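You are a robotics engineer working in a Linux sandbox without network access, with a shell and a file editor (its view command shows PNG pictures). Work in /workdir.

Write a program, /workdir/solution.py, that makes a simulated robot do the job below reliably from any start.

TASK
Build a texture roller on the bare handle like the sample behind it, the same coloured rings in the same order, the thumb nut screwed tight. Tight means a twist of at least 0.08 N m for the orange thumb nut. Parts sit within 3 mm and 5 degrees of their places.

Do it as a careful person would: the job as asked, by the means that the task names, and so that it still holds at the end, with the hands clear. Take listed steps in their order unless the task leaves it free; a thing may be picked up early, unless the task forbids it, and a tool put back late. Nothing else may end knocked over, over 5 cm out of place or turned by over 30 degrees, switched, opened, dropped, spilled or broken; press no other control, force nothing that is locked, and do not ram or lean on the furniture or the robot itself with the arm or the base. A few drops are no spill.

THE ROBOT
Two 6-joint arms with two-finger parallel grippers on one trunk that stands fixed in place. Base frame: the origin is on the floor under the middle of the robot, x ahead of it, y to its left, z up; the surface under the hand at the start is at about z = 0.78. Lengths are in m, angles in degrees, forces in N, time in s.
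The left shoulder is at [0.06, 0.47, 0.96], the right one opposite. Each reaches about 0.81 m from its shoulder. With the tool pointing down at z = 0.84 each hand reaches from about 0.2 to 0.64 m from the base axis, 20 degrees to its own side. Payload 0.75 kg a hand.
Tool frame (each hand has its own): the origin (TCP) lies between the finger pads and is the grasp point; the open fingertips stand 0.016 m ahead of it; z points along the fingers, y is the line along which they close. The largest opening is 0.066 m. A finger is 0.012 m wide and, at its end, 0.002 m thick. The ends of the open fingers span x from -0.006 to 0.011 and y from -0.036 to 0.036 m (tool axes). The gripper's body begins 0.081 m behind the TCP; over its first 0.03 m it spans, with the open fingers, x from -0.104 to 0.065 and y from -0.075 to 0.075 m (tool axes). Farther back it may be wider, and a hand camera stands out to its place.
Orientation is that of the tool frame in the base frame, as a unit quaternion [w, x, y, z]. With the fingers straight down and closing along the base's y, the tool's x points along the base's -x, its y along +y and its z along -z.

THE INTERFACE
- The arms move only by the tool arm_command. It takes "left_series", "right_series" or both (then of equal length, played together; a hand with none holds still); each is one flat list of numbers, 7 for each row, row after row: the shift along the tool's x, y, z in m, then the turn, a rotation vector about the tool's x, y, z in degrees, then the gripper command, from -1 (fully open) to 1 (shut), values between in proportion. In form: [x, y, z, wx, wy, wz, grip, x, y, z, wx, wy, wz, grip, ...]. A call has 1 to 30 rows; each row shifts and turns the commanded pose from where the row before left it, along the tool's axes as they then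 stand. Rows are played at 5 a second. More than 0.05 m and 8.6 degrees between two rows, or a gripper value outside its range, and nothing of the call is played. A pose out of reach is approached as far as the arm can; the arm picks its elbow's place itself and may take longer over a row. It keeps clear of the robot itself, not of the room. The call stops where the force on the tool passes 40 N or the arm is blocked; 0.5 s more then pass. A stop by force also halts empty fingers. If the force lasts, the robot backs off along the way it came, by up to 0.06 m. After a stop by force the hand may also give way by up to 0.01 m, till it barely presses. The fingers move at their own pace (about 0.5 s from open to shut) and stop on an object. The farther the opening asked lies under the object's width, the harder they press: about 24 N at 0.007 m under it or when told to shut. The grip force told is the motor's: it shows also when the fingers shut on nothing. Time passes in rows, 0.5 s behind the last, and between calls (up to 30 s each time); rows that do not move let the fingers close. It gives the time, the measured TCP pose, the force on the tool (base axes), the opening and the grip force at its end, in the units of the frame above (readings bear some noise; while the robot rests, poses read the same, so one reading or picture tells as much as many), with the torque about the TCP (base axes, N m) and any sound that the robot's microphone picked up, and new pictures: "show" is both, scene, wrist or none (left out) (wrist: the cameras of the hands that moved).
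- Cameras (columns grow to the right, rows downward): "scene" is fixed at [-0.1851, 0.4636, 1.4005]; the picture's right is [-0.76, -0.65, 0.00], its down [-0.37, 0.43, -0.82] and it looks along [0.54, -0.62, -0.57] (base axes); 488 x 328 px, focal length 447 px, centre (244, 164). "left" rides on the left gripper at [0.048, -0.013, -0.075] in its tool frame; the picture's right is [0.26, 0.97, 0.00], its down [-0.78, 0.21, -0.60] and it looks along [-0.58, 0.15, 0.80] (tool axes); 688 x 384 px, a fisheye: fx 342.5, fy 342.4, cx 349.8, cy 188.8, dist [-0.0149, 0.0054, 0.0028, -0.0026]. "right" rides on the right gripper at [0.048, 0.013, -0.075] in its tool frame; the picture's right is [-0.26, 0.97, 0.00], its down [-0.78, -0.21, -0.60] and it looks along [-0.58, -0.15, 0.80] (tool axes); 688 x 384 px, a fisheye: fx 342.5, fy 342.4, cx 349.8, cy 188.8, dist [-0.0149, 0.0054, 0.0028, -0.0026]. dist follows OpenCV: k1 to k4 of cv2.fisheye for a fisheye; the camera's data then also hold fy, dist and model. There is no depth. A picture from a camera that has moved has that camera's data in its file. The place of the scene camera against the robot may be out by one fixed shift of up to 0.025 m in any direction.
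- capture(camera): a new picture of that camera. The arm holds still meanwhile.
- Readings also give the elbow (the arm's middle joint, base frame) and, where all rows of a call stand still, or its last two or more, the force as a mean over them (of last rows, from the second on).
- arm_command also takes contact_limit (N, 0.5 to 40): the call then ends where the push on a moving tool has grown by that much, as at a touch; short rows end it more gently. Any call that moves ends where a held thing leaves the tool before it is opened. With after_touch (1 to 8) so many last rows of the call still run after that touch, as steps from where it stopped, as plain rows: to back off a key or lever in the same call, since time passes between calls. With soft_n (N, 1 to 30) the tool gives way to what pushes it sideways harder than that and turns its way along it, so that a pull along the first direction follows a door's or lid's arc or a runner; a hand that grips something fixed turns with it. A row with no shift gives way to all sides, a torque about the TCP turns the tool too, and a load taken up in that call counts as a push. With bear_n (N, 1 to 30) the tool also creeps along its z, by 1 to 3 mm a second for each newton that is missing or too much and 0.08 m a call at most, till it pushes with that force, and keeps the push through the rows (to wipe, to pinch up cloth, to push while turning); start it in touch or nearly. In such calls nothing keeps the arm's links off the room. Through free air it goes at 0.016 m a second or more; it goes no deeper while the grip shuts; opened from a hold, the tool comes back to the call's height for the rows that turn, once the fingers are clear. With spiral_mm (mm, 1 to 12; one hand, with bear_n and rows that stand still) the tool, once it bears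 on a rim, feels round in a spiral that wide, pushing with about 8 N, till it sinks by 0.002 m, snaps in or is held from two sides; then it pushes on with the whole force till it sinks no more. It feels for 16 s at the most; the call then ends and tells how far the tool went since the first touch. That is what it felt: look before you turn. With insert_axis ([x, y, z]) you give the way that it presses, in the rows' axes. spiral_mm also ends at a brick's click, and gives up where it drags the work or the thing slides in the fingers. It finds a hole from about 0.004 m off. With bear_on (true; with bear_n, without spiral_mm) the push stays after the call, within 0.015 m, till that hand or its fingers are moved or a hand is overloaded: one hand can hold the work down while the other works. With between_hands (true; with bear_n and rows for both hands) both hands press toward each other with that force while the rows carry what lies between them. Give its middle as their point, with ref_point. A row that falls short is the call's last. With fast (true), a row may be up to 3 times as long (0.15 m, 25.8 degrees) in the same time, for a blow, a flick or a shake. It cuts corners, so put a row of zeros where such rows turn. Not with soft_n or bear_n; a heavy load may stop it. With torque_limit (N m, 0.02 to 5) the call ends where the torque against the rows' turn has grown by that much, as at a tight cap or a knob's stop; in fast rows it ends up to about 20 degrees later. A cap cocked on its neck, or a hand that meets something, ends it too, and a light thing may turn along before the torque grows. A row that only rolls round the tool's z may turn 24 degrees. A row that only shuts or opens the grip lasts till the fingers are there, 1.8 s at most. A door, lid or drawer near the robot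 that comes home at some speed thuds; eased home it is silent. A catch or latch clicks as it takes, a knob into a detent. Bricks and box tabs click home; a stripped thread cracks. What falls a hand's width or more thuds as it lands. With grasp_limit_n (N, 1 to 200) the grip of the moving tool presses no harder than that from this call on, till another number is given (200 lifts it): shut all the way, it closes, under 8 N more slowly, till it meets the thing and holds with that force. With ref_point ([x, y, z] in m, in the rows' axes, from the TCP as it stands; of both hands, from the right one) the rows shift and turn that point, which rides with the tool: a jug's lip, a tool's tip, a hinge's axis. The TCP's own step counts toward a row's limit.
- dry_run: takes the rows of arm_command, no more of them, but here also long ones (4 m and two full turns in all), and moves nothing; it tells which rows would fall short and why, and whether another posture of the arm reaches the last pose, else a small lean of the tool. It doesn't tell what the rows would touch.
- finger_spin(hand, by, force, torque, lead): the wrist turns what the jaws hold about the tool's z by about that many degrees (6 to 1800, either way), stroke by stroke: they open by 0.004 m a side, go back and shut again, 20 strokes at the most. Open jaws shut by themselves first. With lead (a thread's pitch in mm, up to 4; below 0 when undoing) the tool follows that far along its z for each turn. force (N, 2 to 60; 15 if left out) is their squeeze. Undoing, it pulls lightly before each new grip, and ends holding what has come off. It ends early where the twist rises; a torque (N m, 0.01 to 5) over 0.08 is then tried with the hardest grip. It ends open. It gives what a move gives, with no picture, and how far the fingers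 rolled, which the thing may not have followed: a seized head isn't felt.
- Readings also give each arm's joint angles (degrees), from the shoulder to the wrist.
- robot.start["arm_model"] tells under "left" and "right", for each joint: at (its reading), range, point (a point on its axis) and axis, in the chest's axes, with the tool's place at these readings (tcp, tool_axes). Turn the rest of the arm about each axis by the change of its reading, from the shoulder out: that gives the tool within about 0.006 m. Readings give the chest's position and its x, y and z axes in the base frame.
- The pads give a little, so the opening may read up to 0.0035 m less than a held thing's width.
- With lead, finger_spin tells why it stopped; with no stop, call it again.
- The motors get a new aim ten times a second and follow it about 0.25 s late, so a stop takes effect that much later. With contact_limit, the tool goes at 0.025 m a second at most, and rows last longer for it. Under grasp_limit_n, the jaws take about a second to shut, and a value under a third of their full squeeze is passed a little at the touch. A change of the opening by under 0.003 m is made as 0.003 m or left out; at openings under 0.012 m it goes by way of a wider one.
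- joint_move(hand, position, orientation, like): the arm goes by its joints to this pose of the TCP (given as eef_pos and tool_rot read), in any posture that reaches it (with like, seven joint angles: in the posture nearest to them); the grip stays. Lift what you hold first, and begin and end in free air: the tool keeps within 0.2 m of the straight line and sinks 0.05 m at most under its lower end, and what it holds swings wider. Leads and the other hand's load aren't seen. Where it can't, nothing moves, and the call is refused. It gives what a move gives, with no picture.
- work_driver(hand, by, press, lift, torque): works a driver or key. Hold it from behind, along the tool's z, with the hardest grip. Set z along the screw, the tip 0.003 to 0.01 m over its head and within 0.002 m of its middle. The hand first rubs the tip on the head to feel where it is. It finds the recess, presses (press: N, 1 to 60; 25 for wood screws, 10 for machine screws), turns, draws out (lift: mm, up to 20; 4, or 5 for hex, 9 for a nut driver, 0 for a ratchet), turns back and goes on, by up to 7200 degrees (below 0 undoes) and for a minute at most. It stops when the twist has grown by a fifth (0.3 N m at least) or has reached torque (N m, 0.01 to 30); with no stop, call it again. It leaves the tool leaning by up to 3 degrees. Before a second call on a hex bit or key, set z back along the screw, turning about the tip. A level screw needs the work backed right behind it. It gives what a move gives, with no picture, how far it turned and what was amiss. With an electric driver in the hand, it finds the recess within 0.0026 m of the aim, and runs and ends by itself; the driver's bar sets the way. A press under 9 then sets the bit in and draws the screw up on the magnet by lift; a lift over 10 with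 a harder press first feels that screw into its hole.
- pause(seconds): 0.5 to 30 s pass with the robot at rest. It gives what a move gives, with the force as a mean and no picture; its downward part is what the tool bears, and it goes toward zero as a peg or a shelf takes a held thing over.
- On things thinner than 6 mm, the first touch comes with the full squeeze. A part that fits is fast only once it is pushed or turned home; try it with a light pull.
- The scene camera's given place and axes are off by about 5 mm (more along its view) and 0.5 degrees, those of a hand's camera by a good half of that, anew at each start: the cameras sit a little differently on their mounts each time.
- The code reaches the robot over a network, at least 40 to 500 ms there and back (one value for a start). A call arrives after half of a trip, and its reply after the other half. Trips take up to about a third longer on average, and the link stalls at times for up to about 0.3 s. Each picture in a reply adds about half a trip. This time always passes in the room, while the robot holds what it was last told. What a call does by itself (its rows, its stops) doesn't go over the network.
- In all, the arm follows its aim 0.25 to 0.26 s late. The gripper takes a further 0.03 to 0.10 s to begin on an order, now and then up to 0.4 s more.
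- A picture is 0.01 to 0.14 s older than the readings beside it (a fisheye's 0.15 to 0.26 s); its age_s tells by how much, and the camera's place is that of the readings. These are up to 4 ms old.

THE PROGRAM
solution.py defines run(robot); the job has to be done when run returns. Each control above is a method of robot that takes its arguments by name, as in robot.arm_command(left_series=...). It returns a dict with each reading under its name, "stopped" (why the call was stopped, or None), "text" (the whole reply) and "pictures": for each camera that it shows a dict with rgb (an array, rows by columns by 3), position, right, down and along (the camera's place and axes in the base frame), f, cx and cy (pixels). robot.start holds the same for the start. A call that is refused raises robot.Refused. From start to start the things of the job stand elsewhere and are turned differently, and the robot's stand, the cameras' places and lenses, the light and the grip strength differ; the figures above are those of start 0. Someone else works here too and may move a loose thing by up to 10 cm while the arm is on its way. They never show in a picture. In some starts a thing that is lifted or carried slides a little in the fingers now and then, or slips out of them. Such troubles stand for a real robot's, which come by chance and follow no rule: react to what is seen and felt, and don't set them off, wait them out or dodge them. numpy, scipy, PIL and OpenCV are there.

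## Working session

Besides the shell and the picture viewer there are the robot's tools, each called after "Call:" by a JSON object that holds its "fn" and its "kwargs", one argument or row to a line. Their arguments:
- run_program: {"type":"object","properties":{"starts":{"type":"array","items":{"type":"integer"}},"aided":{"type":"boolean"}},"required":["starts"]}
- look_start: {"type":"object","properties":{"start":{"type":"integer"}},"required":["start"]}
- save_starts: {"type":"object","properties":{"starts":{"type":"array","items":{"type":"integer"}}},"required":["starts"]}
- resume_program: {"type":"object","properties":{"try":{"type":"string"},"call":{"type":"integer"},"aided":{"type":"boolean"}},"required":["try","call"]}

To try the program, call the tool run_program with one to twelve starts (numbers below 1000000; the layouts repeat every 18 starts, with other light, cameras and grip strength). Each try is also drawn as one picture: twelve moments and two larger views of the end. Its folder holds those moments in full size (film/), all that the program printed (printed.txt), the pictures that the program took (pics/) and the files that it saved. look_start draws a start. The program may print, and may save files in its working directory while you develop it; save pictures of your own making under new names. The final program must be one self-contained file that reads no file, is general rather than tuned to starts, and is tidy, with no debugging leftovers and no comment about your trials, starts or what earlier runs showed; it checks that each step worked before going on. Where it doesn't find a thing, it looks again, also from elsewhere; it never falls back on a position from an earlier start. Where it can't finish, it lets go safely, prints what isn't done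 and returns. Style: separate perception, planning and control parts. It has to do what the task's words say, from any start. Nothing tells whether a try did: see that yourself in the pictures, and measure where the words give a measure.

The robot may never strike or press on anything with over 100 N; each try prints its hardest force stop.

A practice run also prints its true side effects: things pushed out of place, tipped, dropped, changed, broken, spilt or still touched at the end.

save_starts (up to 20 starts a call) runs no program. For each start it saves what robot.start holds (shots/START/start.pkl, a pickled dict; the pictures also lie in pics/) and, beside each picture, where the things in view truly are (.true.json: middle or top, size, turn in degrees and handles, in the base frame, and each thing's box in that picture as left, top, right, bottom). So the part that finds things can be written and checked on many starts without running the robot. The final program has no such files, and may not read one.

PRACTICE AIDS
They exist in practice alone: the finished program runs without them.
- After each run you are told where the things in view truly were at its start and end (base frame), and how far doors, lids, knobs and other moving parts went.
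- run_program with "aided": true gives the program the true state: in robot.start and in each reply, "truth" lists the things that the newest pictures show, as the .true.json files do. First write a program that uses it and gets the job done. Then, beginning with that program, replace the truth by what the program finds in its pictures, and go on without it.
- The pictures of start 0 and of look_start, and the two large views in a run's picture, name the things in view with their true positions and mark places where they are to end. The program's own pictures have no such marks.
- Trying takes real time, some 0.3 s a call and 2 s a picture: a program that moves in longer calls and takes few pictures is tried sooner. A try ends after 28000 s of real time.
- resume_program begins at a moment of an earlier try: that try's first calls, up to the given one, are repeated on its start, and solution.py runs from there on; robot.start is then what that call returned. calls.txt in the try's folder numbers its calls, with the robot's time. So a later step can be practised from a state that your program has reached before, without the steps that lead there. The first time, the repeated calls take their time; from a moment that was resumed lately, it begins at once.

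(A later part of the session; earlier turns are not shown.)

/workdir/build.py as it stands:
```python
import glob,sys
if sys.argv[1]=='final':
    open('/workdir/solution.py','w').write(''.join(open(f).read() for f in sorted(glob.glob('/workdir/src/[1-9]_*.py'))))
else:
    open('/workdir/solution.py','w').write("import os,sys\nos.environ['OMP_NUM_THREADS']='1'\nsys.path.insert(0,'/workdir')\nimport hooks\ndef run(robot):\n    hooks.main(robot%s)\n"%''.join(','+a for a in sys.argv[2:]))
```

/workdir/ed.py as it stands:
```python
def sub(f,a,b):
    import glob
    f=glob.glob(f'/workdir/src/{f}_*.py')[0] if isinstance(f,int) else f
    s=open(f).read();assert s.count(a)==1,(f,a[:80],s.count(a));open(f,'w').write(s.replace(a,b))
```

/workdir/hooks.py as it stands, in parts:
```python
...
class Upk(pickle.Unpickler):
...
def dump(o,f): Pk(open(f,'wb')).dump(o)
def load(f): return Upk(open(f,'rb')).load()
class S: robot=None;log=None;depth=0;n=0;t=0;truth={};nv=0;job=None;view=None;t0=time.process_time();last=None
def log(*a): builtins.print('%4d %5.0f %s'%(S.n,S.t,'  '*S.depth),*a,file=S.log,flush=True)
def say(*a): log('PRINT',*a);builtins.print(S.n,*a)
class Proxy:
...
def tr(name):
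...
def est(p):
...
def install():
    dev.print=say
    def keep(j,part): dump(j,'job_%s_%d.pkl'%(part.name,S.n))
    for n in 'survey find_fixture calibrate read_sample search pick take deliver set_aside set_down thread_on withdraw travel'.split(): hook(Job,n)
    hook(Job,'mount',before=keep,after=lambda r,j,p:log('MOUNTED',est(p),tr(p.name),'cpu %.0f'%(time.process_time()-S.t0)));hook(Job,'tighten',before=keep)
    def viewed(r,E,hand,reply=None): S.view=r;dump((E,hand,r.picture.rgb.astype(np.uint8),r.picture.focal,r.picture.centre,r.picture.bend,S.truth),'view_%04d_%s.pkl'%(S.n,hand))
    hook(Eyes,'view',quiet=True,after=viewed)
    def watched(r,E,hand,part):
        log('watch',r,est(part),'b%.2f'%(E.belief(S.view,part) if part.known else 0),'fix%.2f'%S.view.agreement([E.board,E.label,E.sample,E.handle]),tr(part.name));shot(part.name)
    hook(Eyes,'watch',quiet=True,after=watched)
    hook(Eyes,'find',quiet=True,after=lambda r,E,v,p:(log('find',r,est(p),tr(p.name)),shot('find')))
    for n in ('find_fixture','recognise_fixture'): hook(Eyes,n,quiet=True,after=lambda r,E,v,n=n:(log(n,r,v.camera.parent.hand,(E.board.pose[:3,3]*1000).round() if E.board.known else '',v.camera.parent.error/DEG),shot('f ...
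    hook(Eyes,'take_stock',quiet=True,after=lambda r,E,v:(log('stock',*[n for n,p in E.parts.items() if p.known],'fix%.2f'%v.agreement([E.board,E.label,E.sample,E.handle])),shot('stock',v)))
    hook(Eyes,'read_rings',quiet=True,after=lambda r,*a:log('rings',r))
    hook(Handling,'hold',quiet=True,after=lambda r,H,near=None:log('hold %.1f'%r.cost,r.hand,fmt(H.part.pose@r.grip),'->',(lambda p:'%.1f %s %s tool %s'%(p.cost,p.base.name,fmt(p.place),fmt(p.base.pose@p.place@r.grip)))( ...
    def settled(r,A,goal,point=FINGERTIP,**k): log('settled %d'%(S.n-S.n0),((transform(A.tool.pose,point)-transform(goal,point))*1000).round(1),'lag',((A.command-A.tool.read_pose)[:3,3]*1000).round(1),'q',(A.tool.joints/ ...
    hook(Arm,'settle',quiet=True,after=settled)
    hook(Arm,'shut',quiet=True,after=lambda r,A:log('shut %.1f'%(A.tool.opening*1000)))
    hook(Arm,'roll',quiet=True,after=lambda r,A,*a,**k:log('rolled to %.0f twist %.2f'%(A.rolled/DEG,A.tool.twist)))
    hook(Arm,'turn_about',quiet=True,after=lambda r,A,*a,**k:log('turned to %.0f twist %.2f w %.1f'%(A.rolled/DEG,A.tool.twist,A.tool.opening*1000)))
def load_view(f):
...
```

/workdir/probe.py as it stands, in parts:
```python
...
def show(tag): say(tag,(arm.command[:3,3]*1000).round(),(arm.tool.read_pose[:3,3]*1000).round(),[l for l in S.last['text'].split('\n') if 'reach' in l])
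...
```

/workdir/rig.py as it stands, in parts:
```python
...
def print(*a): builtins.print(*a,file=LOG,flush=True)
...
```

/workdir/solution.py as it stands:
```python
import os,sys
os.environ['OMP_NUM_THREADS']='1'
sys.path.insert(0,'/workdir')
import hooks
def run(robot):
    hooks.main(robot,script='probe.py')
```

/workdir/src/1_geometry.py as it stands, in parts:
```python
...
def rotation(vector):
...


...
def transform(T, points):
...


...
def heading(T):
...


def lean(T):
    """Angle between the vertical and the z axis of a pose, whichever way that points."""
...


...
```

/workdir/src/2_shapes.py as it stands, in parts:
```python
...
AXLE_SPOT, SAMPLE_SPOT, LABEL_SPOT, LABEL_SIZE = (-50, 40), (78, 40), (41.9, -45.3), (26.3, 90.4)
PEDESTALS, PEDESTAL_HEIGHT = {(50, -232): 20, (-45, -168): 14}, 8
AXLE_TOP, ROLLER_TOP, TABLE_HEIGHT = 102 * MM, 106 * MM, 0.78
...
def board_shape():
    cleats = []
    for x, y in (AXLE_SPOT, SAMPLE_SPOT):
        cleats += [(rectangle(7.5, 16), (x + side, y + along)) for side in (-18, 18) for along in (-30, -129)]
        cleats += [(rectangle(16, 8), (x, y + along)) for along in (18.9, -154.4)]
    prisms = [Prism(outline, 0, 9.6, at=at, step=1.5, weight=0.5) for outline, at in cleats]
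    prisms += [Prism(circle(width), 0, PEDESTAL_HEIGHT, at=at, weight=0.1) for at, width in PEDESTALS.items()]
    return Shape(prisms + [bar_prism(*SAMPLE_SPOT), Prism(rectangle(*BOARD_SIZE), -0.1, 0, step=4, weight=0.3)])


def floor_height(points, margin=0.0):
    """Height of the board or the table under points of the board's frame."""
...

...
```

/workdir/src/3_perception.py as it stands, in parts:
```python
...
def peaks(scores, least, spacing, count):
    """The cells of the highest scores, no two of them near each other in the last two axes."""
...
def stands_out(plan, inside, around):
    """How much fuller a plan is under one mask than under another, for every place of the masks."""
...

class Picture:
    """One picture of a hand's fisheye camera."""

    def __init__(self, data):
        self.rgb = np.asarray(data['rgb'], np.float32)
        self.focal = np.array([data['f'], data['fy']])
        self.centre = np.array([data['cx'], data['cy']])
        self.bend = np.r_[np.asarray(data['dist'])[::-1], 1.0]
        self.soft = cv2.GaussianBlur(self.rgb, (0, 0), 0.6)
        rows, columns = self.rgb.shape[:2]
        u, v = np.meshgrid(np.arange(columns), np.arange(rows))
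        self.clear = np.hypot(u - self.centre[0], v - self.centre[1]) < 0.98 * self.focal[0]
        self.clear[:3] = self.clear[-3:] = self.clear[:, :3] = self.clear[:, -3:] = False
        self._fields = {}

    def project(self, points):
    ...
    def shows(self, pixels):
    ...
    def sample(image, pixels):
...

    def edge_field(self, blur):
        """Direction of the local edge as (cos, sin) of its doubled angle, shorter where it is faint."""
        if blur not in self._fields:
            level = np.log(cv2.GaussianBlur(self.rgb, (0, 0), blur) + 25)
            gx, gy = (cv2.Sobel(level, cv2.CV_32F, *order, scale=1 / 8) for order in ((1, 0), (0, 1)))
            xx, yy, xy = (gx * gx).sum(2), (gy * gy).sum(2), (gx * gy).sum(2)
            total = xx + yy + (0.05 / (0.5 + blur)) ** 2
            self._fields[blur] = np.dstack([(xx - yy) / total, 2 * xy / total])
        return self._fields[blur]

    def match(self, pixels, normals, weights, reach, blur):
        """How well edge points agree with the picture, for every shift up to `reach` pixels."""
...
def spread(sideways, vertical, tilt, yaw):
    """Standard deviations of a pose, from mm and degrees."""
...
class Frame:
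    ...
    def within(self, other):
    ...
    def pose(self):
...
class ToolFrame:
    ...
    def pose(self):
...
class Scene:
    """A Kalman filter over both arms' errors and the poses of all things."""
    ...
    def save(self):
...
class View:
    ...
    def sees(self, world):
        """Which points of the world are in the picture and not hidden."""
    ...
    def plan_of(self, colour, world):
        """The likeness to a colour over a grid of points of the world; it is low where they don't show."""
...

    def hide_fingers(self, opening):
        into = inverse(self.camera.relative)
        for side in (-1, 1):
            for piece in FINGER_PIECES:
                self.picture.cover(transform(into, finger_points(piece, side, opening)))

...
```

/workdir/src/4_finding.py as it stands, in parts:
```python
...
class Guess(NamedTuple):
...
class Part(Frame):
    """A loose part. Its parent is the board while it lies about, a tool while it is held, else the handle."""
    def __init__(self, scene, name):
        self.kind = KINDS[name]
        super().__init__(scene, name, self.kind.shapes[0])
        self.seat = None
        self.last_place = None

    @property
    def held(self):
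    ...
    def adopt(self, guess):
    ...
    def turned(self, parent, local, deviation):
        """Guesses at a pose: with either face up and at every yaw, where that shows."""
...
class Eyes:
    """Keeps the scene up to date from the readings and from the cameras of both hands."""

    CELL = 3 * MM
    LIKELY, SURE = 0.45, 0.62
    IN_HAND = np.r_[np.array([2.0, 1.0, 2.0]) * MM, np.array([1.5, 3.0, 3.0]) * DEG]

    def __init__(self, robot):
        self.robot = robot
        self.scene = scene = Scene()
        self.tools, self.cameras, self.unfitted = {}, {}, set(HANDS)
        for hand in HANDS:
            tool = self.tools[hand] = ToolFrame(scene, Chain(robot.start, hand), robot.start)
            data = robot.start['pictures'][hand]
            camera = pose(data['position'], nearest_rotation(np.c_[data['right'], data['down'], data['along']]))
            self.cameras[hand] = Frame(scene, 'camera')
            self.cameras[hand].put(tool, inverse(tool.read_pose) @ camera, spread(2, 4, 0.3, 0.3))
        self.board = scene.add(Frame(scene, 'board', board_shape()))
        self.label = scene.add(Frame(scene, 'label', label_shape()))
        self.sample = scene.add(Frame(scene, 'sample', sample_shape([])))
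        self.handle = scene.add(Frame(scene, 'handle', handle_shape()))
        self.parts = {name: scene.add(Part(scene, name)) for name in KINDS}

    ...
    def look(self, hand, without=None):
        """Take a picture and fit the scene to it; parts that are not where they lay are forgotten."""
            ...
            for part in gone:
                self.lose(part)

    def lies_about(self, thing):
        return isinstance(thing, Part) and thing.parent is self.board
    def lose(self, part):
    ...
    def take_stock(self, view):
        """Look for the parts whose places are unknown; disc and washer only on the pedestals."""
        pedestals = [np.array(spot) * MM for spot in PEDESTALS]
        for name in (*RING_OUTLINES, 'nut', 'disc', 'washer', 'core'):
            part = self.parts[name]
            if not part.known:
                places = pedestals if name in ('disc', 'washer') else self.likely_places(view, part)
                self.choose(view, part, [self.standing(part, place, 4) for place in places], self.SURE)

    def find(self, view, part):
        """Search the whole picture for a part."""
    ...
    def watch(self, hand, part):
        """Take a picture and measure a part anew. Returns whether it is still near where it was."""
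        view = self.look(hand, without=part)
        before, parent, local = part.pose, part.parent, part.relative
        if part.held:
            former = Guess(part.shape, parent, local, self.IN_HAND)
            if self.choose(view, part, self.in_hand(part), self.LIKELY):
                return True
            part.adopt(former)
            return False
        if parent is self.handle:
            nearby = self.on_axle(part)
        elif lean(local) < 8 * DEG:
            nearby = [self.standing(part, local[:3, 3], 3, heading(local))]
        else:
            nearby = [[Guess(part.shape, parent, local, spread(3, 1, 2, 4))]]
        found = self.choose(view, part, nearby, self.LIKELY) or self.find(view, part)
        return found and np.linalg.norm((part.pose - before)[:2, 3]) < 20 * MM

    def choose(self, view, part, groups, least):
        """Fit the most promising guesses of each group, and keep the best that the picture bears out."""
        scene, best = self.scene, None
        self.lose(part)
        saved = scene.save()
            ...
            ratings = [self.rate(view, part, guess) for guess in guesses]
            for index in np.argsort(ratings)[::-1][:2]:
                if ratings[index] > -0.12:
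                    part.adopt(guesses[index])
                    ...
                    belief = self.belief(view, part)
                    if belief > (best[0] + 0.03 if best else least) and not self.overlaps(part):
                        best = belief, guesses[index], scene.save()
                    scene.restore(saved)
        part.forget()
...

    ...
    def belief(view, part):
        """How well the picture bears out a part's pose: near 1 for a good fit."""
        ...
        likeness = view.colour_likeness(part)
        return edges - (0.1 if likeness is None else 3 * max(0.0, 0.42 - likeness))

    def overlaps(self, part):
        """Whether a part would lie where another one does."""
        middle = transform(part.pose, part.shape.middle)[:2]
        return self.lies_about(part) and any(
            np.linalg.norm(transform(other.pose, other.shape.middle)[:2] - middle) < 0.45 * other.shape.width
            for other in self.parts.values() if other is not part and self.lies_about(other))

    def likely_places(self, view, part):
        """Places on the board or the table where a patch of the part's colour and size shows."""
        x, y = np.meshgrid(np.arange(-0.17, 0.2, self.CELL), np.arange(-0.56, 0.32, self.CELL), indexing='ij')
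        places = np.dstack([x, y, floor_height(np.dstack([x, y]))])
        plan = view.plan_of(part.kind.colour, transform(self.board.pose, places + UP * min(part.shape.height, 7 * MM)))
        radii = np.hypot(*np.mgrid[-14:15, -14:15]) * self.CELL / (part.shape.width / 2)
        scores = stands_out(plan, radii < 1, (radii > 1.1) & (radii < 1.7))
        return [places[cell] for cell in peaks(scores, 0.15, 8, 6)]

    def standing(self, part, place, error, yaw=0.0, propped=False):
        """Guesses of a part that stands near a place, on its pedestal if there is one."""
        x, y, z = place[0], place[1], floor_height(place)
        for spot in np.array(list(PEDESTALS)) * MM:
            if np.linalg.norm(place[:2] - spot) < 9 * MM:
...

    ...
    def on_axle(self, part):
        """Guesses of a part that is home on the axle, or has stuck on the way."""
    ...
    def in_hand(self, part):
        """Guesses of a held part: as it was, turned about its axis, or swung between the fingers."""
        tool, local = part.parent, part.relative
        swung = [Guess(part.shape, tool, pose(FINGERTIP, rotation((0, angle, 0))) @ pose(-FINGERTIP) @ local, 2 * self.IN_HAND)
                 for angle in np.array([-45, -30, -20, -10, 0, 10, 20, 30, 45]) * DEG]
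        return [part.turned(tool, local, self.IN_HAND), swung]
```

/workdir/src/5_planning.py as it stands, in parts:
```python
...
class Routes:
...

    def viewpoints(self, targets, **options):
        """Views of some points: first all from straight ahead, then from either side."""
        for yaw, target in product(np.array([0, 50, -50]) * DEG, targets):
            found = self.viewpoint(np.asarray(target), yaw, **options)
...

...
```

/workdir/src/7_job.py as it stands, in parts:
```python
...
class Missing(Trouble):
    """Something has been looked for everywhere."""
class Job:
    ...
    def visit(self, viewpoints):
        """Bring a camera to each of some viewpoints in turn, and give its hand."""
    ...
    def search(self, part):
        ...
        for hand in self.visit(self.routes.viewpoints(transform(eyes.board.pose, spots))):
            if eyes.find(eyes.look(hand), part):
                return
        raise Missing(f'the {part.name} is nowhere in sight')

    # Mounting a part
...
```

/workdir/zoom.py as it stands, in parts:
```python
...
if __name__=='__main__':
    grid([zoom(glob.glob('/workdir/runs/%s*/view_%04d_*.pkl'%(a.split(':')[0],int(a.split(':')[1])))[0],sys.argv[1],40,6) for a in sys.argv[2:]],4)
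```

View /workdir/v/m.jpg

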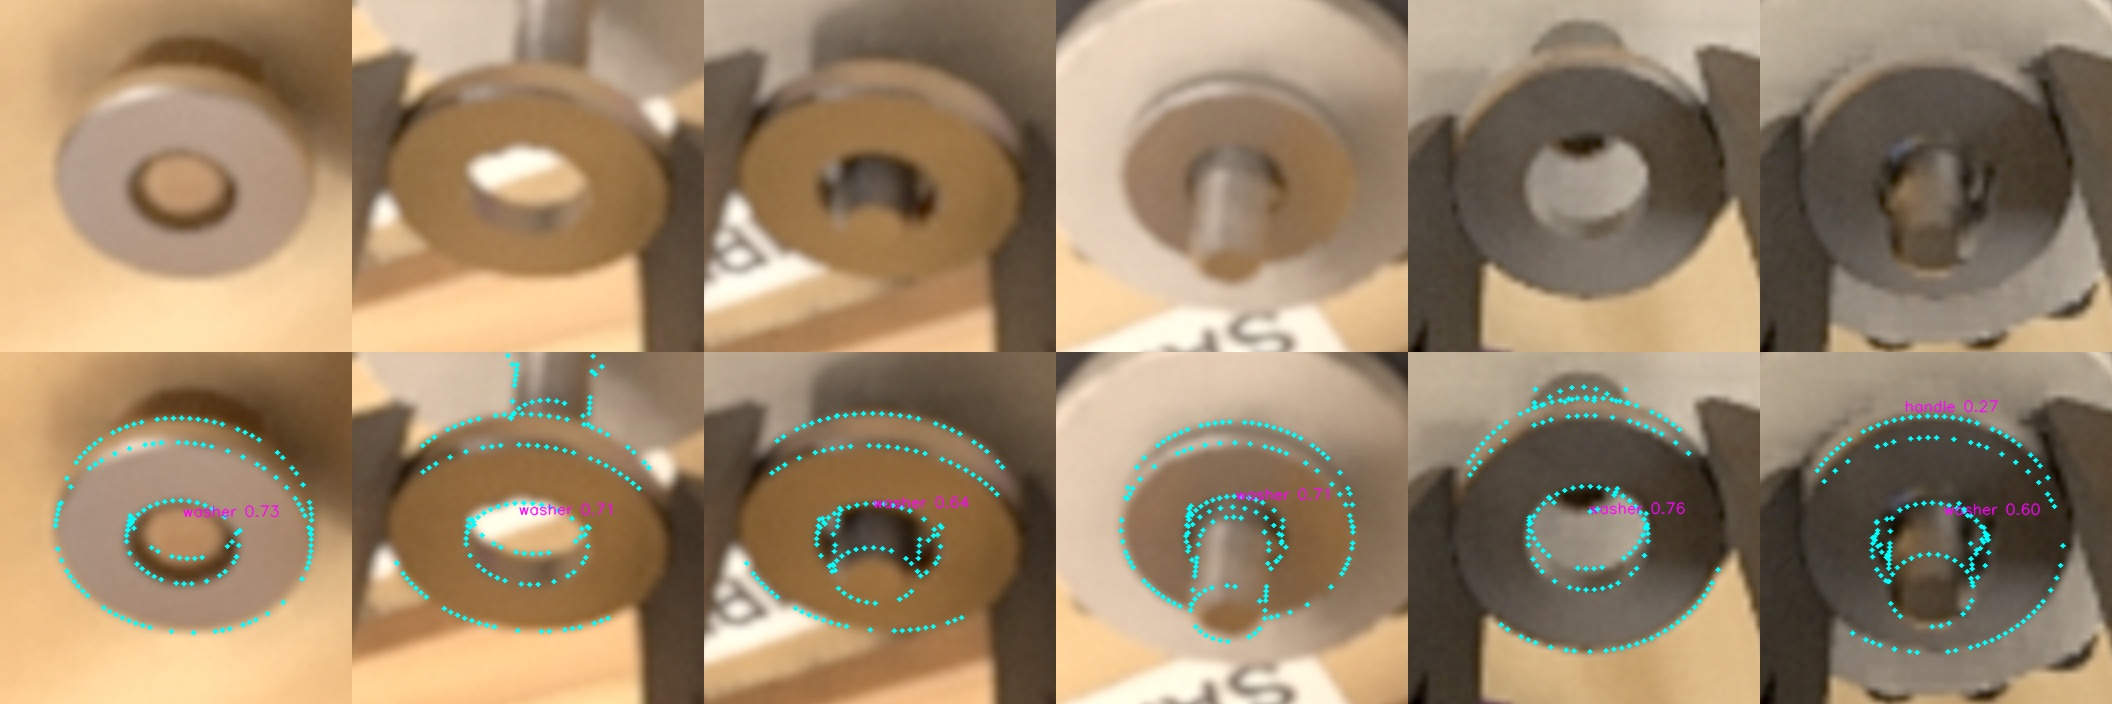

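```bash
cd /workdir && export OMP_NUM_THREADS=1 && python - <<'E'
from ed import sub
sub(3,'''class Picture:
    """One picture of a hand's fisheye camera."""
''','''def edge_field(rgb, blur):
    """Direction of the local edge as (cos, sin) of its doubled angle, shorter where it is faint."""
    level = np.log(cv2.GaussianBlur(rgb, (0, 0), blur) + 25)
    gx, gy = (cv2.Sobel(level, cv2.CV_32F, *order, scale=1 / 8) for order in ((1, 0), (0, 1)))
    xx, yy, xy = (gx * gx).sum(2), (gy * gy).sum(2), (gx * gy).sum(2)
    total = xx + yy + (0.05 / (0.5 + blur)) ** 2
    return np.dstack([(xx - yy) / total, 2 * xy / total])


def roundness(rgb, radius):
    """How much of a circle of this radius lies on edges of an image, for every place of its centre."""
    y, x = np.mgrid[-int(radius) - 2:int(radius) + 3, -int(radius) - 2:int(radius) + 3]
    band = np.maximum(1.5 - np.abs(np.hypot(x, y) - radius), 0)
    kernel, field = band / band.sum() * np.exp(2j * np.arctan2(y, x)), edge_field(rgb, 0.8)
    return cv2.filter2D(field[..., 0], -1, kernel.real) + cv2.filter2D(field[..., 1], -1, kernel.imag)


class Picture:
    """One picture of a hand's fisheye camera."""
''')
sub(3,'''        self._fields = {}
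''','''        self.edge_field = cache(partial(edge_field, self.rgb))
''')
sub(3,'''    def edge_field(self, blur):
        """Direction of the local edge as (cos, sin) of its doubled angle, shorter where it is faint."""
        if blur not in self._fields:
            level = np.log(cv2.GaussianBlur(self.rgb, (0, 0), blur) + 25)
            gx, gy = (cv2.Sobel(level, cv2.CV_32F, *order, scale=1 / 8) for order in ((1, 0), (0, 1)))
            xx, yy, xy = (gx * gx).sum(2), (gy * gy).sum(2), (gx * gy).sum(2)
            total = xx + yy + (0.05 / (0.5 + blur)) ** 2
            self._fields[blur] = np.dstack([(xx - yy) / total, 2 * xy / total])
        return self._fields[blur]

''','')
sub(3,'''    def hide_fingers(self, opening):''','''    def circles_in(self, world, radius):
        """The roundness over a grid of points of the world, for a radius in its cells; 0 where they don't show."""
        pixels = self.pixels(world)
        plan = roundness(self.picture.sample(self.picture.rgb, pixels), radius)
        high = plan > 0.2
        plan[high] *= self.sees(world[high])
        return plan

    def hide_fingers(self, opening):''')
sub(4,'''        """Places on the board or the table where a patch of the part's colour and size shows."""
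        x, y = np.meshgrid(np.arange(-0.17, 0.2, self.CELL), np.arange(-0.56, 0.32, self.CELL), indexing='ij')
        places = np.dstack([x, y, floor_height(np.dstack([x, y]))])
        plan = view.plan_of(part.kind.colour, transform(self.board.pose, places + UP * min(part.shape.height, 7 * MM)))
        radii = np.hypot(*np.mgrid[-14:15, -14:15]) * self.CELL / (part.shape.width / 2)
        scores = stands_out(plan, radii < 1, (radii > 1.1) & (radii < 1.7))
        return [places[cell] for cell in peaks(scores, 0.15, 8, 6)]
''','''        """Places on the board or the table where a patch of the part's colour, or else a circle of its size, shows."""
        cell = self.CELL if part.kind.colour else 1 * MM
        x, y = np.meshgrid(np.arange(-0.17, 0.2, cell), np.arange(-0.56, 0.32, cell), indexing='ij')
        places = np.dstack([x, y, floor_height(np.dstack([x, y]))])
        world = transform(self.board.pose, places + UP * min(part.shape.height, 7 * MM))
        radius = part.shape.width / 2 / cell
        if part.kind.colour:
            radii = np.hypot(*np.mgrid[-14:15, -14:15]) / radius
            scores = stands_out(view.plan_of(part.kind.colour, world), radii < 1, (radii > 1.1) & (radii < 1.7))
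        else:
            scores = view.circles_in(world, radius) - 0.15
        return [places[peak] for peak in peaks(scores, 0.15, int(24 * MM / cell), 6)]
''')
sub(4,'''        self.lose(part)
        places = self.likely_places(view, part)
        return (self.choose''','''        self.lose(part)
        places = self.likely_places(view, part) + ([] if part.kind.colour else self.PEDESTAL_SPOTS)
        return (self.choose''')
sub(4,'''        pedestals = [np.array(spot) * MM for spot in PEDESTALS]
        for name''','''        for name''')
sub(4,"places = pedestals if name","places = self.PEDESTAL_SPOTS if name")
sub(4,"for spot in np.array(list(PEDESTALS)) * MM:","for spot in self.PEDESTAL_SPOTS:")
sub(4,'''    LIKELY, SURE = 0.45, 0.62
''','''    LIKELY, SURE, CERTAIN = 0.45, 0.62, 0.85
    PEDESTAL_SPOTS = [np.array(spot) * MM for spot in PEDESTALS]
''')
sub(4,'''        """Take a picture and measure a part anew. Returns whether it is still near where it was."""
        view = self.look(hand, without=part)
        before, parent, local = part.pose, part.parent, part.relative
        if part.held:
            former = Guess(part.shape, parent, local, self.IN_HAND)
            if self.choose(view, part, self.in_hand(part), self.LIKELY):
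                return True
            part.adopt(former)
            return False
        if parent is self.handle:
            nearby = self.on_axle(part)
        elif lean(local) < 8 * DEG:
            nearby = [self.standing(part, local[:3, 3], 3, heading(local))]
        else:
            nearby = [[Guess(part.shape, parent, local, spread(3, 1, 2, 4))]]
        found = self.choose(view, part, nearby, self.LIKELY) or self.find(view, part)
        return found and np.linalg.norm((part.pose - before)[:2, 3]) < 20 * MM
''','''        """Take a picture and measure a part anew. Returns whether it is still near where it was."""
        view = self.look(hand, without=part)
        parent, local = part.parent, part.relative
        if part.held:
            former, (steady, *slid) = Guess(part.shape, parent, local, self.IN_HAND), self.in_hand(part)
            if self.choose(view, part, [steady], self.CERTAIN) or self.choose(view, part, [steady, *slid], self.LIKELY, 0.1):
                return True
            part.adopt(former)
            return False
        if parent is self.handle:
            nearby = self.on_axle(part)
        elif lean(local) < 8 * DEG:
            nearby = [self.standing(part, local[:3, 3], 3, heading(local))]
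        else:
            nearby = [[Guess(part.shape, parent, local, spread(3, 1, 2, 4))]]
        return self.choose(view, part, nearby, self.LIKELY)
''')
sub(4,'''    def choose(self, view, part, groups, least):
        """Fit the most promising guesses of each group, and keep the best that the picture bears out."""
        scene, best = self.scene, None
''','''    def choose(self, view, part, groups, least, margin=0.03):
        """Fit the most promising guesses of each group, and keep the best that the picture bears out.

        A later group has to beat an earlier one by the margin.
        """
        scene, best = self.scene, None
''')
sub(4,'''            for index in np.argsort(ratings)[::-1][:2]:
''','''            least = best[0] + margin if best else least
            for index in np.argsort(ratings)[::-1][:2]:
''')
sub(4,'''                    if belief > (best[0] + 0.03 if best else least) and not self.overlaps(part):
                        best = belief, guesses[index], scene.save()
''','''                    if belief > least and not self.overlaps(part):
                        best, least = (belief, guesses[index], scene.save()), belief + 0.02
''')
sub(4,'''        return edges - (0.1 if likeness is None else 3 * max(0.0, 0.42 - likeness))''','''        if likeness is None:
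            return edges - (0.15 if part.kind.colour else 0.0)
        return edges - 3 * max(0.0, 0.42 - likeness)''')
sub(4,'''        swung = [Guess(part.shape, tool, pose(FINGERTIP, rotation((0, angle, 0))) @ pose(-FINGERTIP) @ local, 2 * self.IN_HAND)
                 for angle in np.array([-45, -30, -20, -10, 0, 10, 20, 30, 45]) * DEG]
        return [part.turned(tool, local, self.IN_HAND), swung]''','''        swung = [[Guess(part.shape, tool, pose(FINGERTIP, rotation((0, angle, 0))) @ pose(-FINGERTIP) @ local, 2 * self.IN_HAND)
                  for angle in np.array(angles) * DEG] for angles in ((0,), (-10, 10), (-20, 20), (-45, -30, 30, 45))]
        return [part.turned(tool, local, self.IN_HAND), *swung]''')
sub(4,'''"""Guesses of a held part: as it was, turned about its axis, or swung between the fingers."""''','''"""Guesses of a held part: first as it was, then slid or swung between the fingers."""''')
sub(7,'''            if eyes.find(eyes.look(hand), part):
                return
        raise Missing(f'the {part.name} is nowhere in sight')
''','''            if eyes.find(eyes.look(hand), part) and self.confirm(part):
                return
        raise Missing(f'the {part.name} is nowhere in sight')

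    def confirm(self, part):
        """Whether a part that has just been found shows at the same place from another side."""
        before = part.within(self.eyes.board)[:3, 3]
        views = self.routes.viewpoints([part.pose[:3, 3]], yaws=(35, -35, 0))
        for hand in islice(self.visit(views), 1):
            if not self.eyes.watch(hand, part) or np.linalg.norm(part.within(self.eyes.board)[:3, 3] - before) > 8 * MM:
                self.eyes.lose(part)
        return part.known
''')
sub(5,'''    def viewpoints(self, targets, **options):
        """Views of some points: first all from straight ahead, then from either side."""
        for yaw, target in product(np.array([0, 50, -50]) * DEG, targets):''','''    def viewpoints(self, targets, yaws=(0, 50, -50), **options):
        """Views of some points: first all from one side, then from the next."""
        for yaw, target in product(np.radians(yaws), targets):''')
E
cat > t16.py <<'E'
from zoom import *
import sys
g=lambda a:glob.glob('/workdir/runs/%s*/view_%04d_*.pkl'%(a.split(':')[0],int(a.split(':')[1])))[0]
for a in sys.argv[2:]:
    E,h,v=load_view(g(a));p=E.parts[sys.argv[1]];t=time.time();r=E.watch(h,p);print(a,r,est(p),'b%.2f'%(E.belief(v,p) if p.known else 0),tr(p.name),'%.1fs'%(time.time()-t))
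E
python t16.py nut 012_start1:{352,377,385,391,397,407,410,484} 012_start0:{317,321,336};python t16.py washer 012_start1:{298,304,314,317} 012_start0:{297,300,304,307}
python - <<'E'
from zoom import *
g=lambda a:glob.glob('/workdir/runs/%s*/view_%04d_*.pkl'%(a.split(':')[0],int(a.split(':')[1])))[0]
for a in '012_start1:14 012_start1:16 012_start1:321 012_start1:324 012_start1:327 012_start1:330 012_start1:332 012_start0:353 012_start0:355 012_start0:357 012_start0:359'.split():
    E,h,v=load_view(g(a));p=E.parts['washer'];E.lose(p);E.look(h);t=time.time();pl=E.likely_places(v,p);t1=time.time()-t;r=E.find(v,p);print(a,r,est(p),'b%.2f'%(E.belief(v,p) if p.known else 0),tr(p.name),[tuple((x[:2]*1000).round().astype(int).tolist()) for x in pl],'%.1f %.1fs'%(t1,time.time()-t))
E
```

```text
012_start1:352 True nut[right] [-94.4 -47.2] z28.3 yaw60 tilt1.0 inhand[ 3.2  0.  18.3] b0.92 TRUE(old) [-95. -47.] z[28. 43.] yaw131.0 tilt1 0.4s
012_start1:377 True nut[left] [-49.6  37. ] z118.2 yaw46 tilt1.8 axle[ 0.4 -3.1] inhand[ 3.5  0.1 19. ] b0.84 TRUE(old) [-50.  37.] z[118. 133.] yaw122.0 tilt1 0.7s
012_start1:385 True nut[left] [-51.7  37.7] z104.1 yaw-32 tilt11.7 axle[-0.9 -1.4] inhand[ 3.8  0.3 18.6] b0.82 TRUE(old) [-52.  37.] z[102. 120.] yaw44.0 tilt7 0.7s
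012_start1:391 True nut[left] [-50.5  41.4] z112.4 yaw-31 tilt2.9 axle[-0.6  0.9] inhand[ 4.2 -0.1 14.6] b0.80 TRUE(old) [-51.  39.] z[104. 125.] yaw44.0 tilt11 0.7s
012_start1:397 True nut[left] [-50.6  40.1] z112.4 yaw-30 tilt0.2 axle[-0.4 -0.1] inhand[ 4.   0.  14.8] b0.82 TRUE(old) [-51.  38.] z[104. 126.] yaw43.0 tilt14 0.7s
012_start1:407 True nut[left] [-50.5  40.4] z103.3 yaw-31 tilt0.6 axle[-0.4  0.1] inhand[ 4.1 -0.1 14.6] b0.73 TRUE(old) [-51.  39.] z[ 95. 117.] yaw43.0 tilt14 0.7s
012_start1:410 True nut[handle] [-50.3  40.2] z99.3 yaw-0 tilt1.7 axle[-0.4  0.4] b0.86 TRUE(old) [-50.  40.] z[ 98. 112.] yaw44.0 tilt0 0.4s
012_start1:484 True nut[handle] [-49.3  39.4] z92.6 yaw2 tilt0.9 axle[-0.1 -0.3] b0.92 TRUE(old) [-50.  40.] z[ 92. 106.] yaw44.0 tilt0 0.5s
012_start0:317 True nut[right] [-52.9  39. ] z125.6 yaw60 tilt1.2 axle[-2.1 -1. ] inhand[ 5.1 -0.1 17.4] b0.89 TRUE(old) [-52.  40.] z[125. 139.] yaw33.0 tilt1 0.5s
012_start0:321 True nut[right] [-51.8  38.5] z110.7 yaw60 tilt1.5 axle[-1.1 -1.4] inhand[ 5.3 -0.1 17.2] b0.94 TRUE(old) [-51.  39.] z[110. 125.] yaw33.0 tilt2 0.5s
012_start0:336 True nut[right] [-52.4  39. ] z102.4 yaw60 tilt1.9 axle[-1.7 -0.9] inhand[ 5.4 -0.1 17.1] b0.96 TRUE(old) [-51.  40.] z[101. 117.] yaw33.0 tilt2 0.5s
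012_start1:298 True washer[left] [-48.4  38.8] z123.5 yaw16 tilt1.4 axle[ 1.4 -1.5] inhand[ 3.2  0.2 14.9] b0.79 TRUE(old) [-50.  39.] z[124. 128.] yaw-76.0 tilt1 0.7s
012_start1:304 True washer[left] [-49.5  39.2] z109.1 yaw16 tilt1.8 axle[ 0.3 -1.1] inhand[ 2.7  0.4 15.9] b0.82 TRUE(old) [-52.  40.] z[111. 114.] yaw-76.0 tilt1 0.7s
012_start1:314 True washer[left] [-50.9  41.1] z96.3 yaw17 tilt1.4 axle[-1.1  0.8] inhand[ 3.5  0.1 14.4] b0.73 TRUE(old) [-52.  41.] z[ 97. 100.] yaw-76.0 tilt1 0.7s
012_start1:317 True washer[handle] [-50.1  40.7] z88.2 yaw1 tilt1.8 axle[-0.3  0.4] b0.82 TRUE(old) [-51.  40.] z[88. 91.] yaw-74.0 tilt0 0.5s
012_start0:297 True washer[right] [-49.6  41.3] z128.2 yaw60 tilt1.3 axle[0.8 1.2] inhand[ 3.2 -0.1 12.3] b0.95 TRUE(old) [-49.  42.] z[127. 131.] yaw-30.0 tilt1 0.4s
012_start0:300 True washer[right] [-50.9  40.2] z107.7 yaw61 tilt0.4 axle[-0.5  0.1] inhand[ 3.3 -0.1 12.3] b0.88 TRUE(old) [-50.  41.] z[107. 110.] yaw-30.0 tilt1 0.5s
012_start0:304 True washer[right] [-50.3  40.9] z91.2 yaw61 tilt5.7 axle[0.2 0.6] inhand[ 1.6 -1.  14.2] b0.68 TRUE(old) [-50.  39.] z[92. 96.] yaw-30.0 tilt1 0.8s
012_start0:307 True washer[handle] [-50.3  39.9] z89.6 yaw0 tilt0.3 axle[ 0.4 -0.1] b0.80 TRUE(old) [-49.  41.] z[88. 91.] yaw-30.0 tilt0 0.6s
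012_start1:14 True washer[board] [ -44.6 -168.1] z7.9 yaw0 tilt0.0 b1.02 TRUE(old) [ -45. -168.] z[ 8. 11.] yaw-90.0 tilt0 [(84, 154), (43, -81), (83, 235), (43, -12), (-35, -283), (-48, -364)] 0.1 0.3s
012_start1:16 True washer[board] [ -45.2 -170.6] z11.5 yaw-0 tilt5.6 b0.93 TRUE(old) [ -45. -168.] z[ 8. 11.] yaw-90.0 tilt0 [(43, -83), (43, -14), (148, -315), (43, -42), (29, -408), (110, -261)] 0.1 0.5s
012_start1:321 False washer unknown b0.00 TRUE(old) [-51.  40.] z[88. 91.] yaw-74.0 tilt0 [] 0.1 0.2s
012_start1:324 False washer unknown b0.00 TRUE(old) [-51.  40.] z[88. 91.] yaw-74.0 tilt0 [(143, -319), (180, -113)] 0.1 0.3s
012_start1:327 False washer unknown b0.00 TRUE(old) [-51.  40.] z[88. 91.] yaw-74.0 tilt0 [] 0.1 0.2s
012_start1:330 False washer unknown b0.00 TRUE(old) [-51.  40.] z[88. 91.] yaw-74.0 tilt0 [(146, -318), (113, -264)] 0.1 0.3s
012_start1:332 True washer[board] [  50.9 -231.5] z7.9 yaw0 tilt0.0 b0.70 TRUE(old) [-51.  40.] z[88. 91.] yaw-74.0 tilt0 [(44, -82), (44, -49), (154, -282), (148, 87), (187, -307)] 0.1 0.3s
012_start0:353 True washer[handle] [-50.4  39.9] z89.4 yaw0 tilt0.3 axle[ 0.  -0.4] b0.82 TRUE(old) [-49.  41.] z[88. 91.] yaw-30.0 tilt0 [(151, -314), (-49, -119)] 0.1 0.4s
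012_start0:355 False washer unknown b0.00 TRUE(old) [-49.  41.] z[88. 91.] yaw-30.0 tilt0 [(43, -81), (44, -12), (43, -40), (176, -292), (110, -256), (113, -88)] 0.1 0.5s
012_start0:357 True washer[board] [  49.1 -232.8] z8.0 yaw-0 tilt0.0 b0.73 TRUE(old) [-49.  41.] z[88. 91.] yaw-30.0 tilt0 [(42, -82), (43, -13), (150, -315), (42, -41)] 0.1 0.3s
012_start0:359 True washer[handle] [-50.1  40.4] z88.7 yaw0 tilt0.3 axle[0.3 0.1] b0.95 TRUE(old) [-49.  41.] z[88. 91.] yaw-30.0 tilt0 [(4, 154), (43, -11), (42, -80), (42, -39), (184, -102), (-13, 23)] 0.1 0.4s
```

```bash
cd /workdir && export OMP_NUM_THREADS=1 && python - <<'E'
from ed import sub
sub(2,"PEDESTALS, PEDESTAL_HEIGHT = {(50, -232): 20, (-45, -168): 14}, 8","PEDESTALS, PEDESTAL_HEIGHT = {'disc': ((50, -232), 20), 'washer': ((-45, -168), 14)}, 8")
sub(2,"for at, width in PEDESTALS.items()]","for at, width in PEDESTALS.values()]")
sub(4,'''    PEDESTAL_SPOTS = [np.array(spot) * MM for spot in PEDESTALS]
''','')
sub(4,'''        self.last_place = None
''','''        self.last_place = None
        self.pedestals = [np.array(spot) * MM for owner, (spot, _) in PEDESTALS.items() if owner == name]
''')
sub(4,"places = self.likely_places(view, part) + ([] if part.kind.colour else self.PEDESTAL_SPOTS)","places = part.pedestals + self.likely_places(view, part)")
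sub(4,"places = self.PEDESTAL_SPOTS if name in ('disc', 'washer') else self.likely_places(view, part)","places = part.pedestals or self.likely_places(view, part)")
sub(4,"disc and washer only on the pedestals","those with a pedestal only there")
sub(4,"for spot in self.PEDESTAL_SPOTS:","for spot in part.pedestals:")
sub(4,'''        """Whether a part would lie where another one does."""
        middle = transform(part.pose, part.shape.middle)[:2]
        return self.lies_about(part) and any(
            np.linalg.norm(transform(other.pose, other.shape.middle)[:2] - middle) < 0.45 * other.shape.width
            for other in self.parts.values() if other is not part and self.lies_about(other))
''','''        """Whether a part would lie where another one does, or on the pedestal of another."""
        if not self.lies_about(part):
            return False
        middle = transform(part.relative, part.shape.middle)[:2]
        for other in self.parts.values():
            taken = other.pedestals + ([transform(other.relative, other.shape.middle)[:2]] if self.lies_about(other) else [])
            if other is not part and any(np.linalg.norm(spot - middle) < 0.45 * other.shape.width for spot in taken):
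                return True
        return False
''')
sub('hooks.py',"'survey find_fixture calibrate read_sample search pick","'survey find_fixture calibrate read_sample search confirm pick")
sub('hooks.py',"def load(f): return Upk(open(f,'rb')).load()","""def load(f):
    o=Upk(open(f,'rb')).load();E=o[0] if isinstance(o,tuple) else o.eyes
    for n,p in E.parts.items(): p.pedestals=Part(Scene(),n).pedestals
    return o""")
E
python build.py dev
```

```text
(no output)
```

Call:
{"fn": "run_program", "kwargs": {
  "starts": [5,12,3,11],
  "aided": true
}}

```text
start 5: the program ran to its end; ended at 36 s after 17 calls; force stops 0; side effects: none; picture: runs/017_start5/film.png
truly, at the start (base frame, m): square core middle [0.555, -0.304, 0.813], turned -44.0 degrees; blue texture ring middle [0.518, 0.253, 0.795], turned -90.0 degrees; yellow texture ring middle [0.596, 0.173, 0.795], turned -90.0 degrees; red texture ring middle [0.44, 0.253, 0.795], turned -90.0 degrees; green texture ring middle [0.44, 0.173, 0.795], turned -90.0 degrees; black texture ring middle [0.596, 0.253, 0.795], turned -90.0 degrees; white end disc middle [0.568, -0.207, 0.799], turned -90.0 degrees; steel washer middle [0.473, -0.143, 0.798], turned -90.0 degrees; orange thumb nut middle [0.424, -0.33, 0.787], turned -137.0 degrees; bare roller handle middle [0.468, -0.003, 0.84], turned -90.0 degrees; roller board middle [0.518, 0.025, 0.79], turned -90.0 degrees; sample roller middle [0.596, 0.001, 0.842], turned -90.0 degrees
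truly, at the end (base frame, m): square core middle [0.555, -0.304, 0.813], turned -44.0 degrees; blue texture ring middle [0.518, 0.253, 0.795], turned -90.0 degrees; yellow texture ring middle [0.596, 0.173, 0.795], turned -90.0 degrees; red texture ring middle [0.44, 0.253, 0.795], turned -90.0 degrees; green texture ring middle [0.44, 0.173, 0.795], turned -90.0 degrees; black texture ring middle [0.596, 0.253, 0.795], turned -90.0 degrees; white end disc middle [0.568, -0.207, 0.799], turned -90.0 degrees; steel washer middle [0.473, -0.143, 0.798], turned -90.0 degrees; orange thumb nut middle [0.424, -0.33, 0.787], turned -137.0 degrees; purple texture ring middle [0.518, 0.173, 0.795], turned -90.0 degrees
16 Giving up, as the left camera does not recognise the board. Not done: read the sample, put on the core, put on the rings, put on the disc, put on the washer, put on the nut, tighten the nut.
17 end cpu 3

start 12: the program ran to its end; ended at 838 s after 466 calls; force stops 0; side effects: none; picture: runs/017_start12/film.png
truly, at the start (base frame, m): square core middle [0.392, -0.309, 0.793], turned -88.0 degrees; blue texture ring middle [0.468, 0.253, 0.795], turned -90.0 degrees; yellow texture ring middle [0.546, 0.173, 0.795], turned -90.0 degrees; red texture ring middle [0.39, 0.253, 0.795], turned -90.0 degrees; green texture ring middle [0.39, 0.173, 0.795], turned -90.0 degrees; black texture ring middle [0.546, 0.253, 0.795], turned -90.0 degrees; white end disc middle [0.518, -0.207, 0.799], turned -90.0 degrees; steel washer middle [0.423, -0.143, 0.798], turned -90.0 degrees; orange thumb nut middle [0.423, -0.207, 0.796], turned -90.0 degrees; bare roller handle middle [0.418, -0.003, 0.84], turned -90.0 degrees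; roller board middle [0.468, 0.025, 0.79], turned -90.0 degrees; purple texture ring middle [0.468, 0.173, 0.795], turned -90.0 degrees; sample roller middle [0.546, 0.001, 0.842], turned -90.0 degrees; black marker middle [0.653, -0.248, 0.788], turned -137.0 degrees
truly, at the end (base frame, m): blue texture ring middle [0.417, 0.065, 0.818], turned 177.0 degrees; yellow texture ring middle [0.417, 0.065, 0.83], turned -93.0 degrees; red texture ring middle [0.417, 0.065, 0.842], turned 177.0 degrees; green texture ring middle [0.417, 0.065, 0.854], turned -93.0 degrees; black texture ring middle [0.417, 0.065, 0.866], turned -93.0 degrees; white end disc middle [0.417, 0.065, 0.875], turned -165.0 degrees; orange thumb nut middle [0.417, 0.065, 0.888], turned 76.0 degrees; purple texture ring middle [0.467, 0.172, 0.795], turned -90.0 degrees
52 Trying again, as the right hand is held up.
80 Trying again, as the right hand is held up.
466 end cpu 102

start 3: the program ran to its end; ended at 551 s after 358 calls; force stops 0; side effects: none; picture: runs/017_start3/film.png
truly, at the start (base frame, m): square core middle [0.26, -0.03, 0.822], turned 41.0 degrees; blue texture ring middle [0.368, 0.153, 0.795], turned -90.0 degrees; yellow texture ring middle [0.446, 0.073, 0.795], turned -90.0 degrees; red texture ring middle [0.29, 0.153, 0.795], turned -90.0 degrees; green texture ring middle [0.29, 0.073, 0.795], turned -90.0 degrees; black texture ring middle [0.446, 0.153, 0.795], turned -90.0 degrees; white end disc middle [0.418, -0.307, 0.799], turned -90.0 degrees; steel washer middle [0.323, -0.243, 0.798], turned -90.0 degrees; orange thumb nut middle [0.387, -0.379, 0.787], turned 165.0 degrees; sample roller middle [0.446, -0.099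, 0.842], turned -90.0 degrees; purple texture ring middle [0.368, 0.073, 0.795], turned -90.0 degrees; roller board middle [0.368, -0.075, 0.79], turned -90.0 degrees; bare roller handle middle [0.318, -0.103, 0.84], turned -90.0 degrees; black marker middle [0.553, -0.348, 0.788], turned -137.0 degrees; sponge middle [0.64, 0.135, 0.796]; black ink pad lid middle [0.593, -0.174, 0.794], turned -138.0 degrees
truly, at the end (base frame, m): square core middle [0.317, -0.036, 0.84], turned 59.0 degrees; blue texture ring middle [0.316, -0.035, 0.818], turned -31.0 degrees; yellow texture ring middle [0.316, -0.035, 0.83], turned -121.0 degrees; red texture ring middle [0.316, -0.035, 0.842], turned 59.0 degrees; green texture ring middle [0.316, -0.035, 0.854], turned -31.0 degrees; black texture ring middle [0.316, -0.035, 0.866], turned -121.0 degrees; white end disc middle [0.317, -0.035, 0.875], turned -61.0 degrees; orange thumb nut middle [0.317, -0.035, 0.892], turned 32.0 degrees; black marker middle [0.553, -0.348, 0.788], turned -137.0 degrees; bare roller handle middle [0.317, -0.103, 0.84], turned -90.0 degrees; purple texture ring middle [0.368, 0.073, 0.795], turned -90.0 degrees; roller board middle [0.367, -0.075, 0.79], turned -90.0 degrees; ochre paint tube cap middle [0.613, -0.29, 0.799], turned 118.0 degrees; sample roller middle [0.445, -0.099, 0.842], turned -90.0 degrees; white paper scrap middle [0.604, -0.246, 0.78], its own corners [[0.57, -0.241, 0.78], [0.578, -0.306, 0.78], [0.633, -0.23, 0.78], [0.633, -0.203, 0.78]], 100% lying open; black ink pad lid middle [0.593, -0.174, 0.794], turned -138.0 degrees
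354 Giving up, as the right hand is held up. Not done: tighten the nut.
358 end cpu 65

start 11: the program ran to its end; ended at 829 s after 524 calls; force stops 0; side effects: none; picture: runs/017_start11/film.png
truly, at the start (base frame, m): square core middle [0.416, -0.095, 0.822], turned -98.0 degrees; blue texture ring middle [0.518, 0.353, 0.795], turned -90.0 degrees; yellow texture ring middle [0.596, 0.273, 0.795], turned -90.0 degrees; red texture ring middle [0.44, 0.353, 0.795], turned -90.0 degrees; green texture ring middle [0.44, 0.273, 0.795], turned -90.0 degrees; black texture ring middle [0.596, 0.353, 0.795], turned -90.0 degrees; white end disc middle [0.568, -0.107, 0.799], turned -90.0 degrees; steel washer middle [0.473, -0.043, 0.798], turned -90.0 degrees; orange thumb nut middle [0.465, -0.235, 0.787], turned -71.0 degrees; bare roller handle middle [0.468, 0.097, 0.84], turned -90.0 degrees; roller board middle [0.518, 0.125, 0.79], turned -90.0 degrees; sample roller middle [0.596, 0.101, 0.842], turned -90.0 degrees; purple texture ring middle [0.518, 0.273, 0.795], turned -90.0 degrees; black marker middle [0.703, -0.148, 0.788], turned -137.0 degrees
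truly, at the end (base frame, m): blue texture ring middle [0.468, 0.165, 0.818], turned -124.0 degrees; yellow texture ring middle [0.468, 0.165, 0.83], turned -124.0 degrees; red texture ring middle [0.468, 0.165, 0.842], turned -124.0 degrees; green texture ring middle [0.468, 0.165, 0.854], turned -124.0 degrees; black texture ring middle [0.468, 0.165, 0.866], turned -124.0 degrees; white end disc middle [0.467, 0.165, 0.875], turned -121.0 degrees; orange thumb nut middle [0.468, 0.165, 0.888], turned 75.0 degrees; purple texture ring middle [0.518, 0.273, 0.795], turned -90.0 degrees; bare roller handle middle [0.467, 0.098, 0.84], turned -91.0 degrees; roller board middle [0.517, 0.125, 0.79], turned -90.0 degrees; sample roller middle [0.595, 0.101, 0.842], turned -90.0 degrees
51 Trying again, as the left hand is held up.
524 end cpu 85
```

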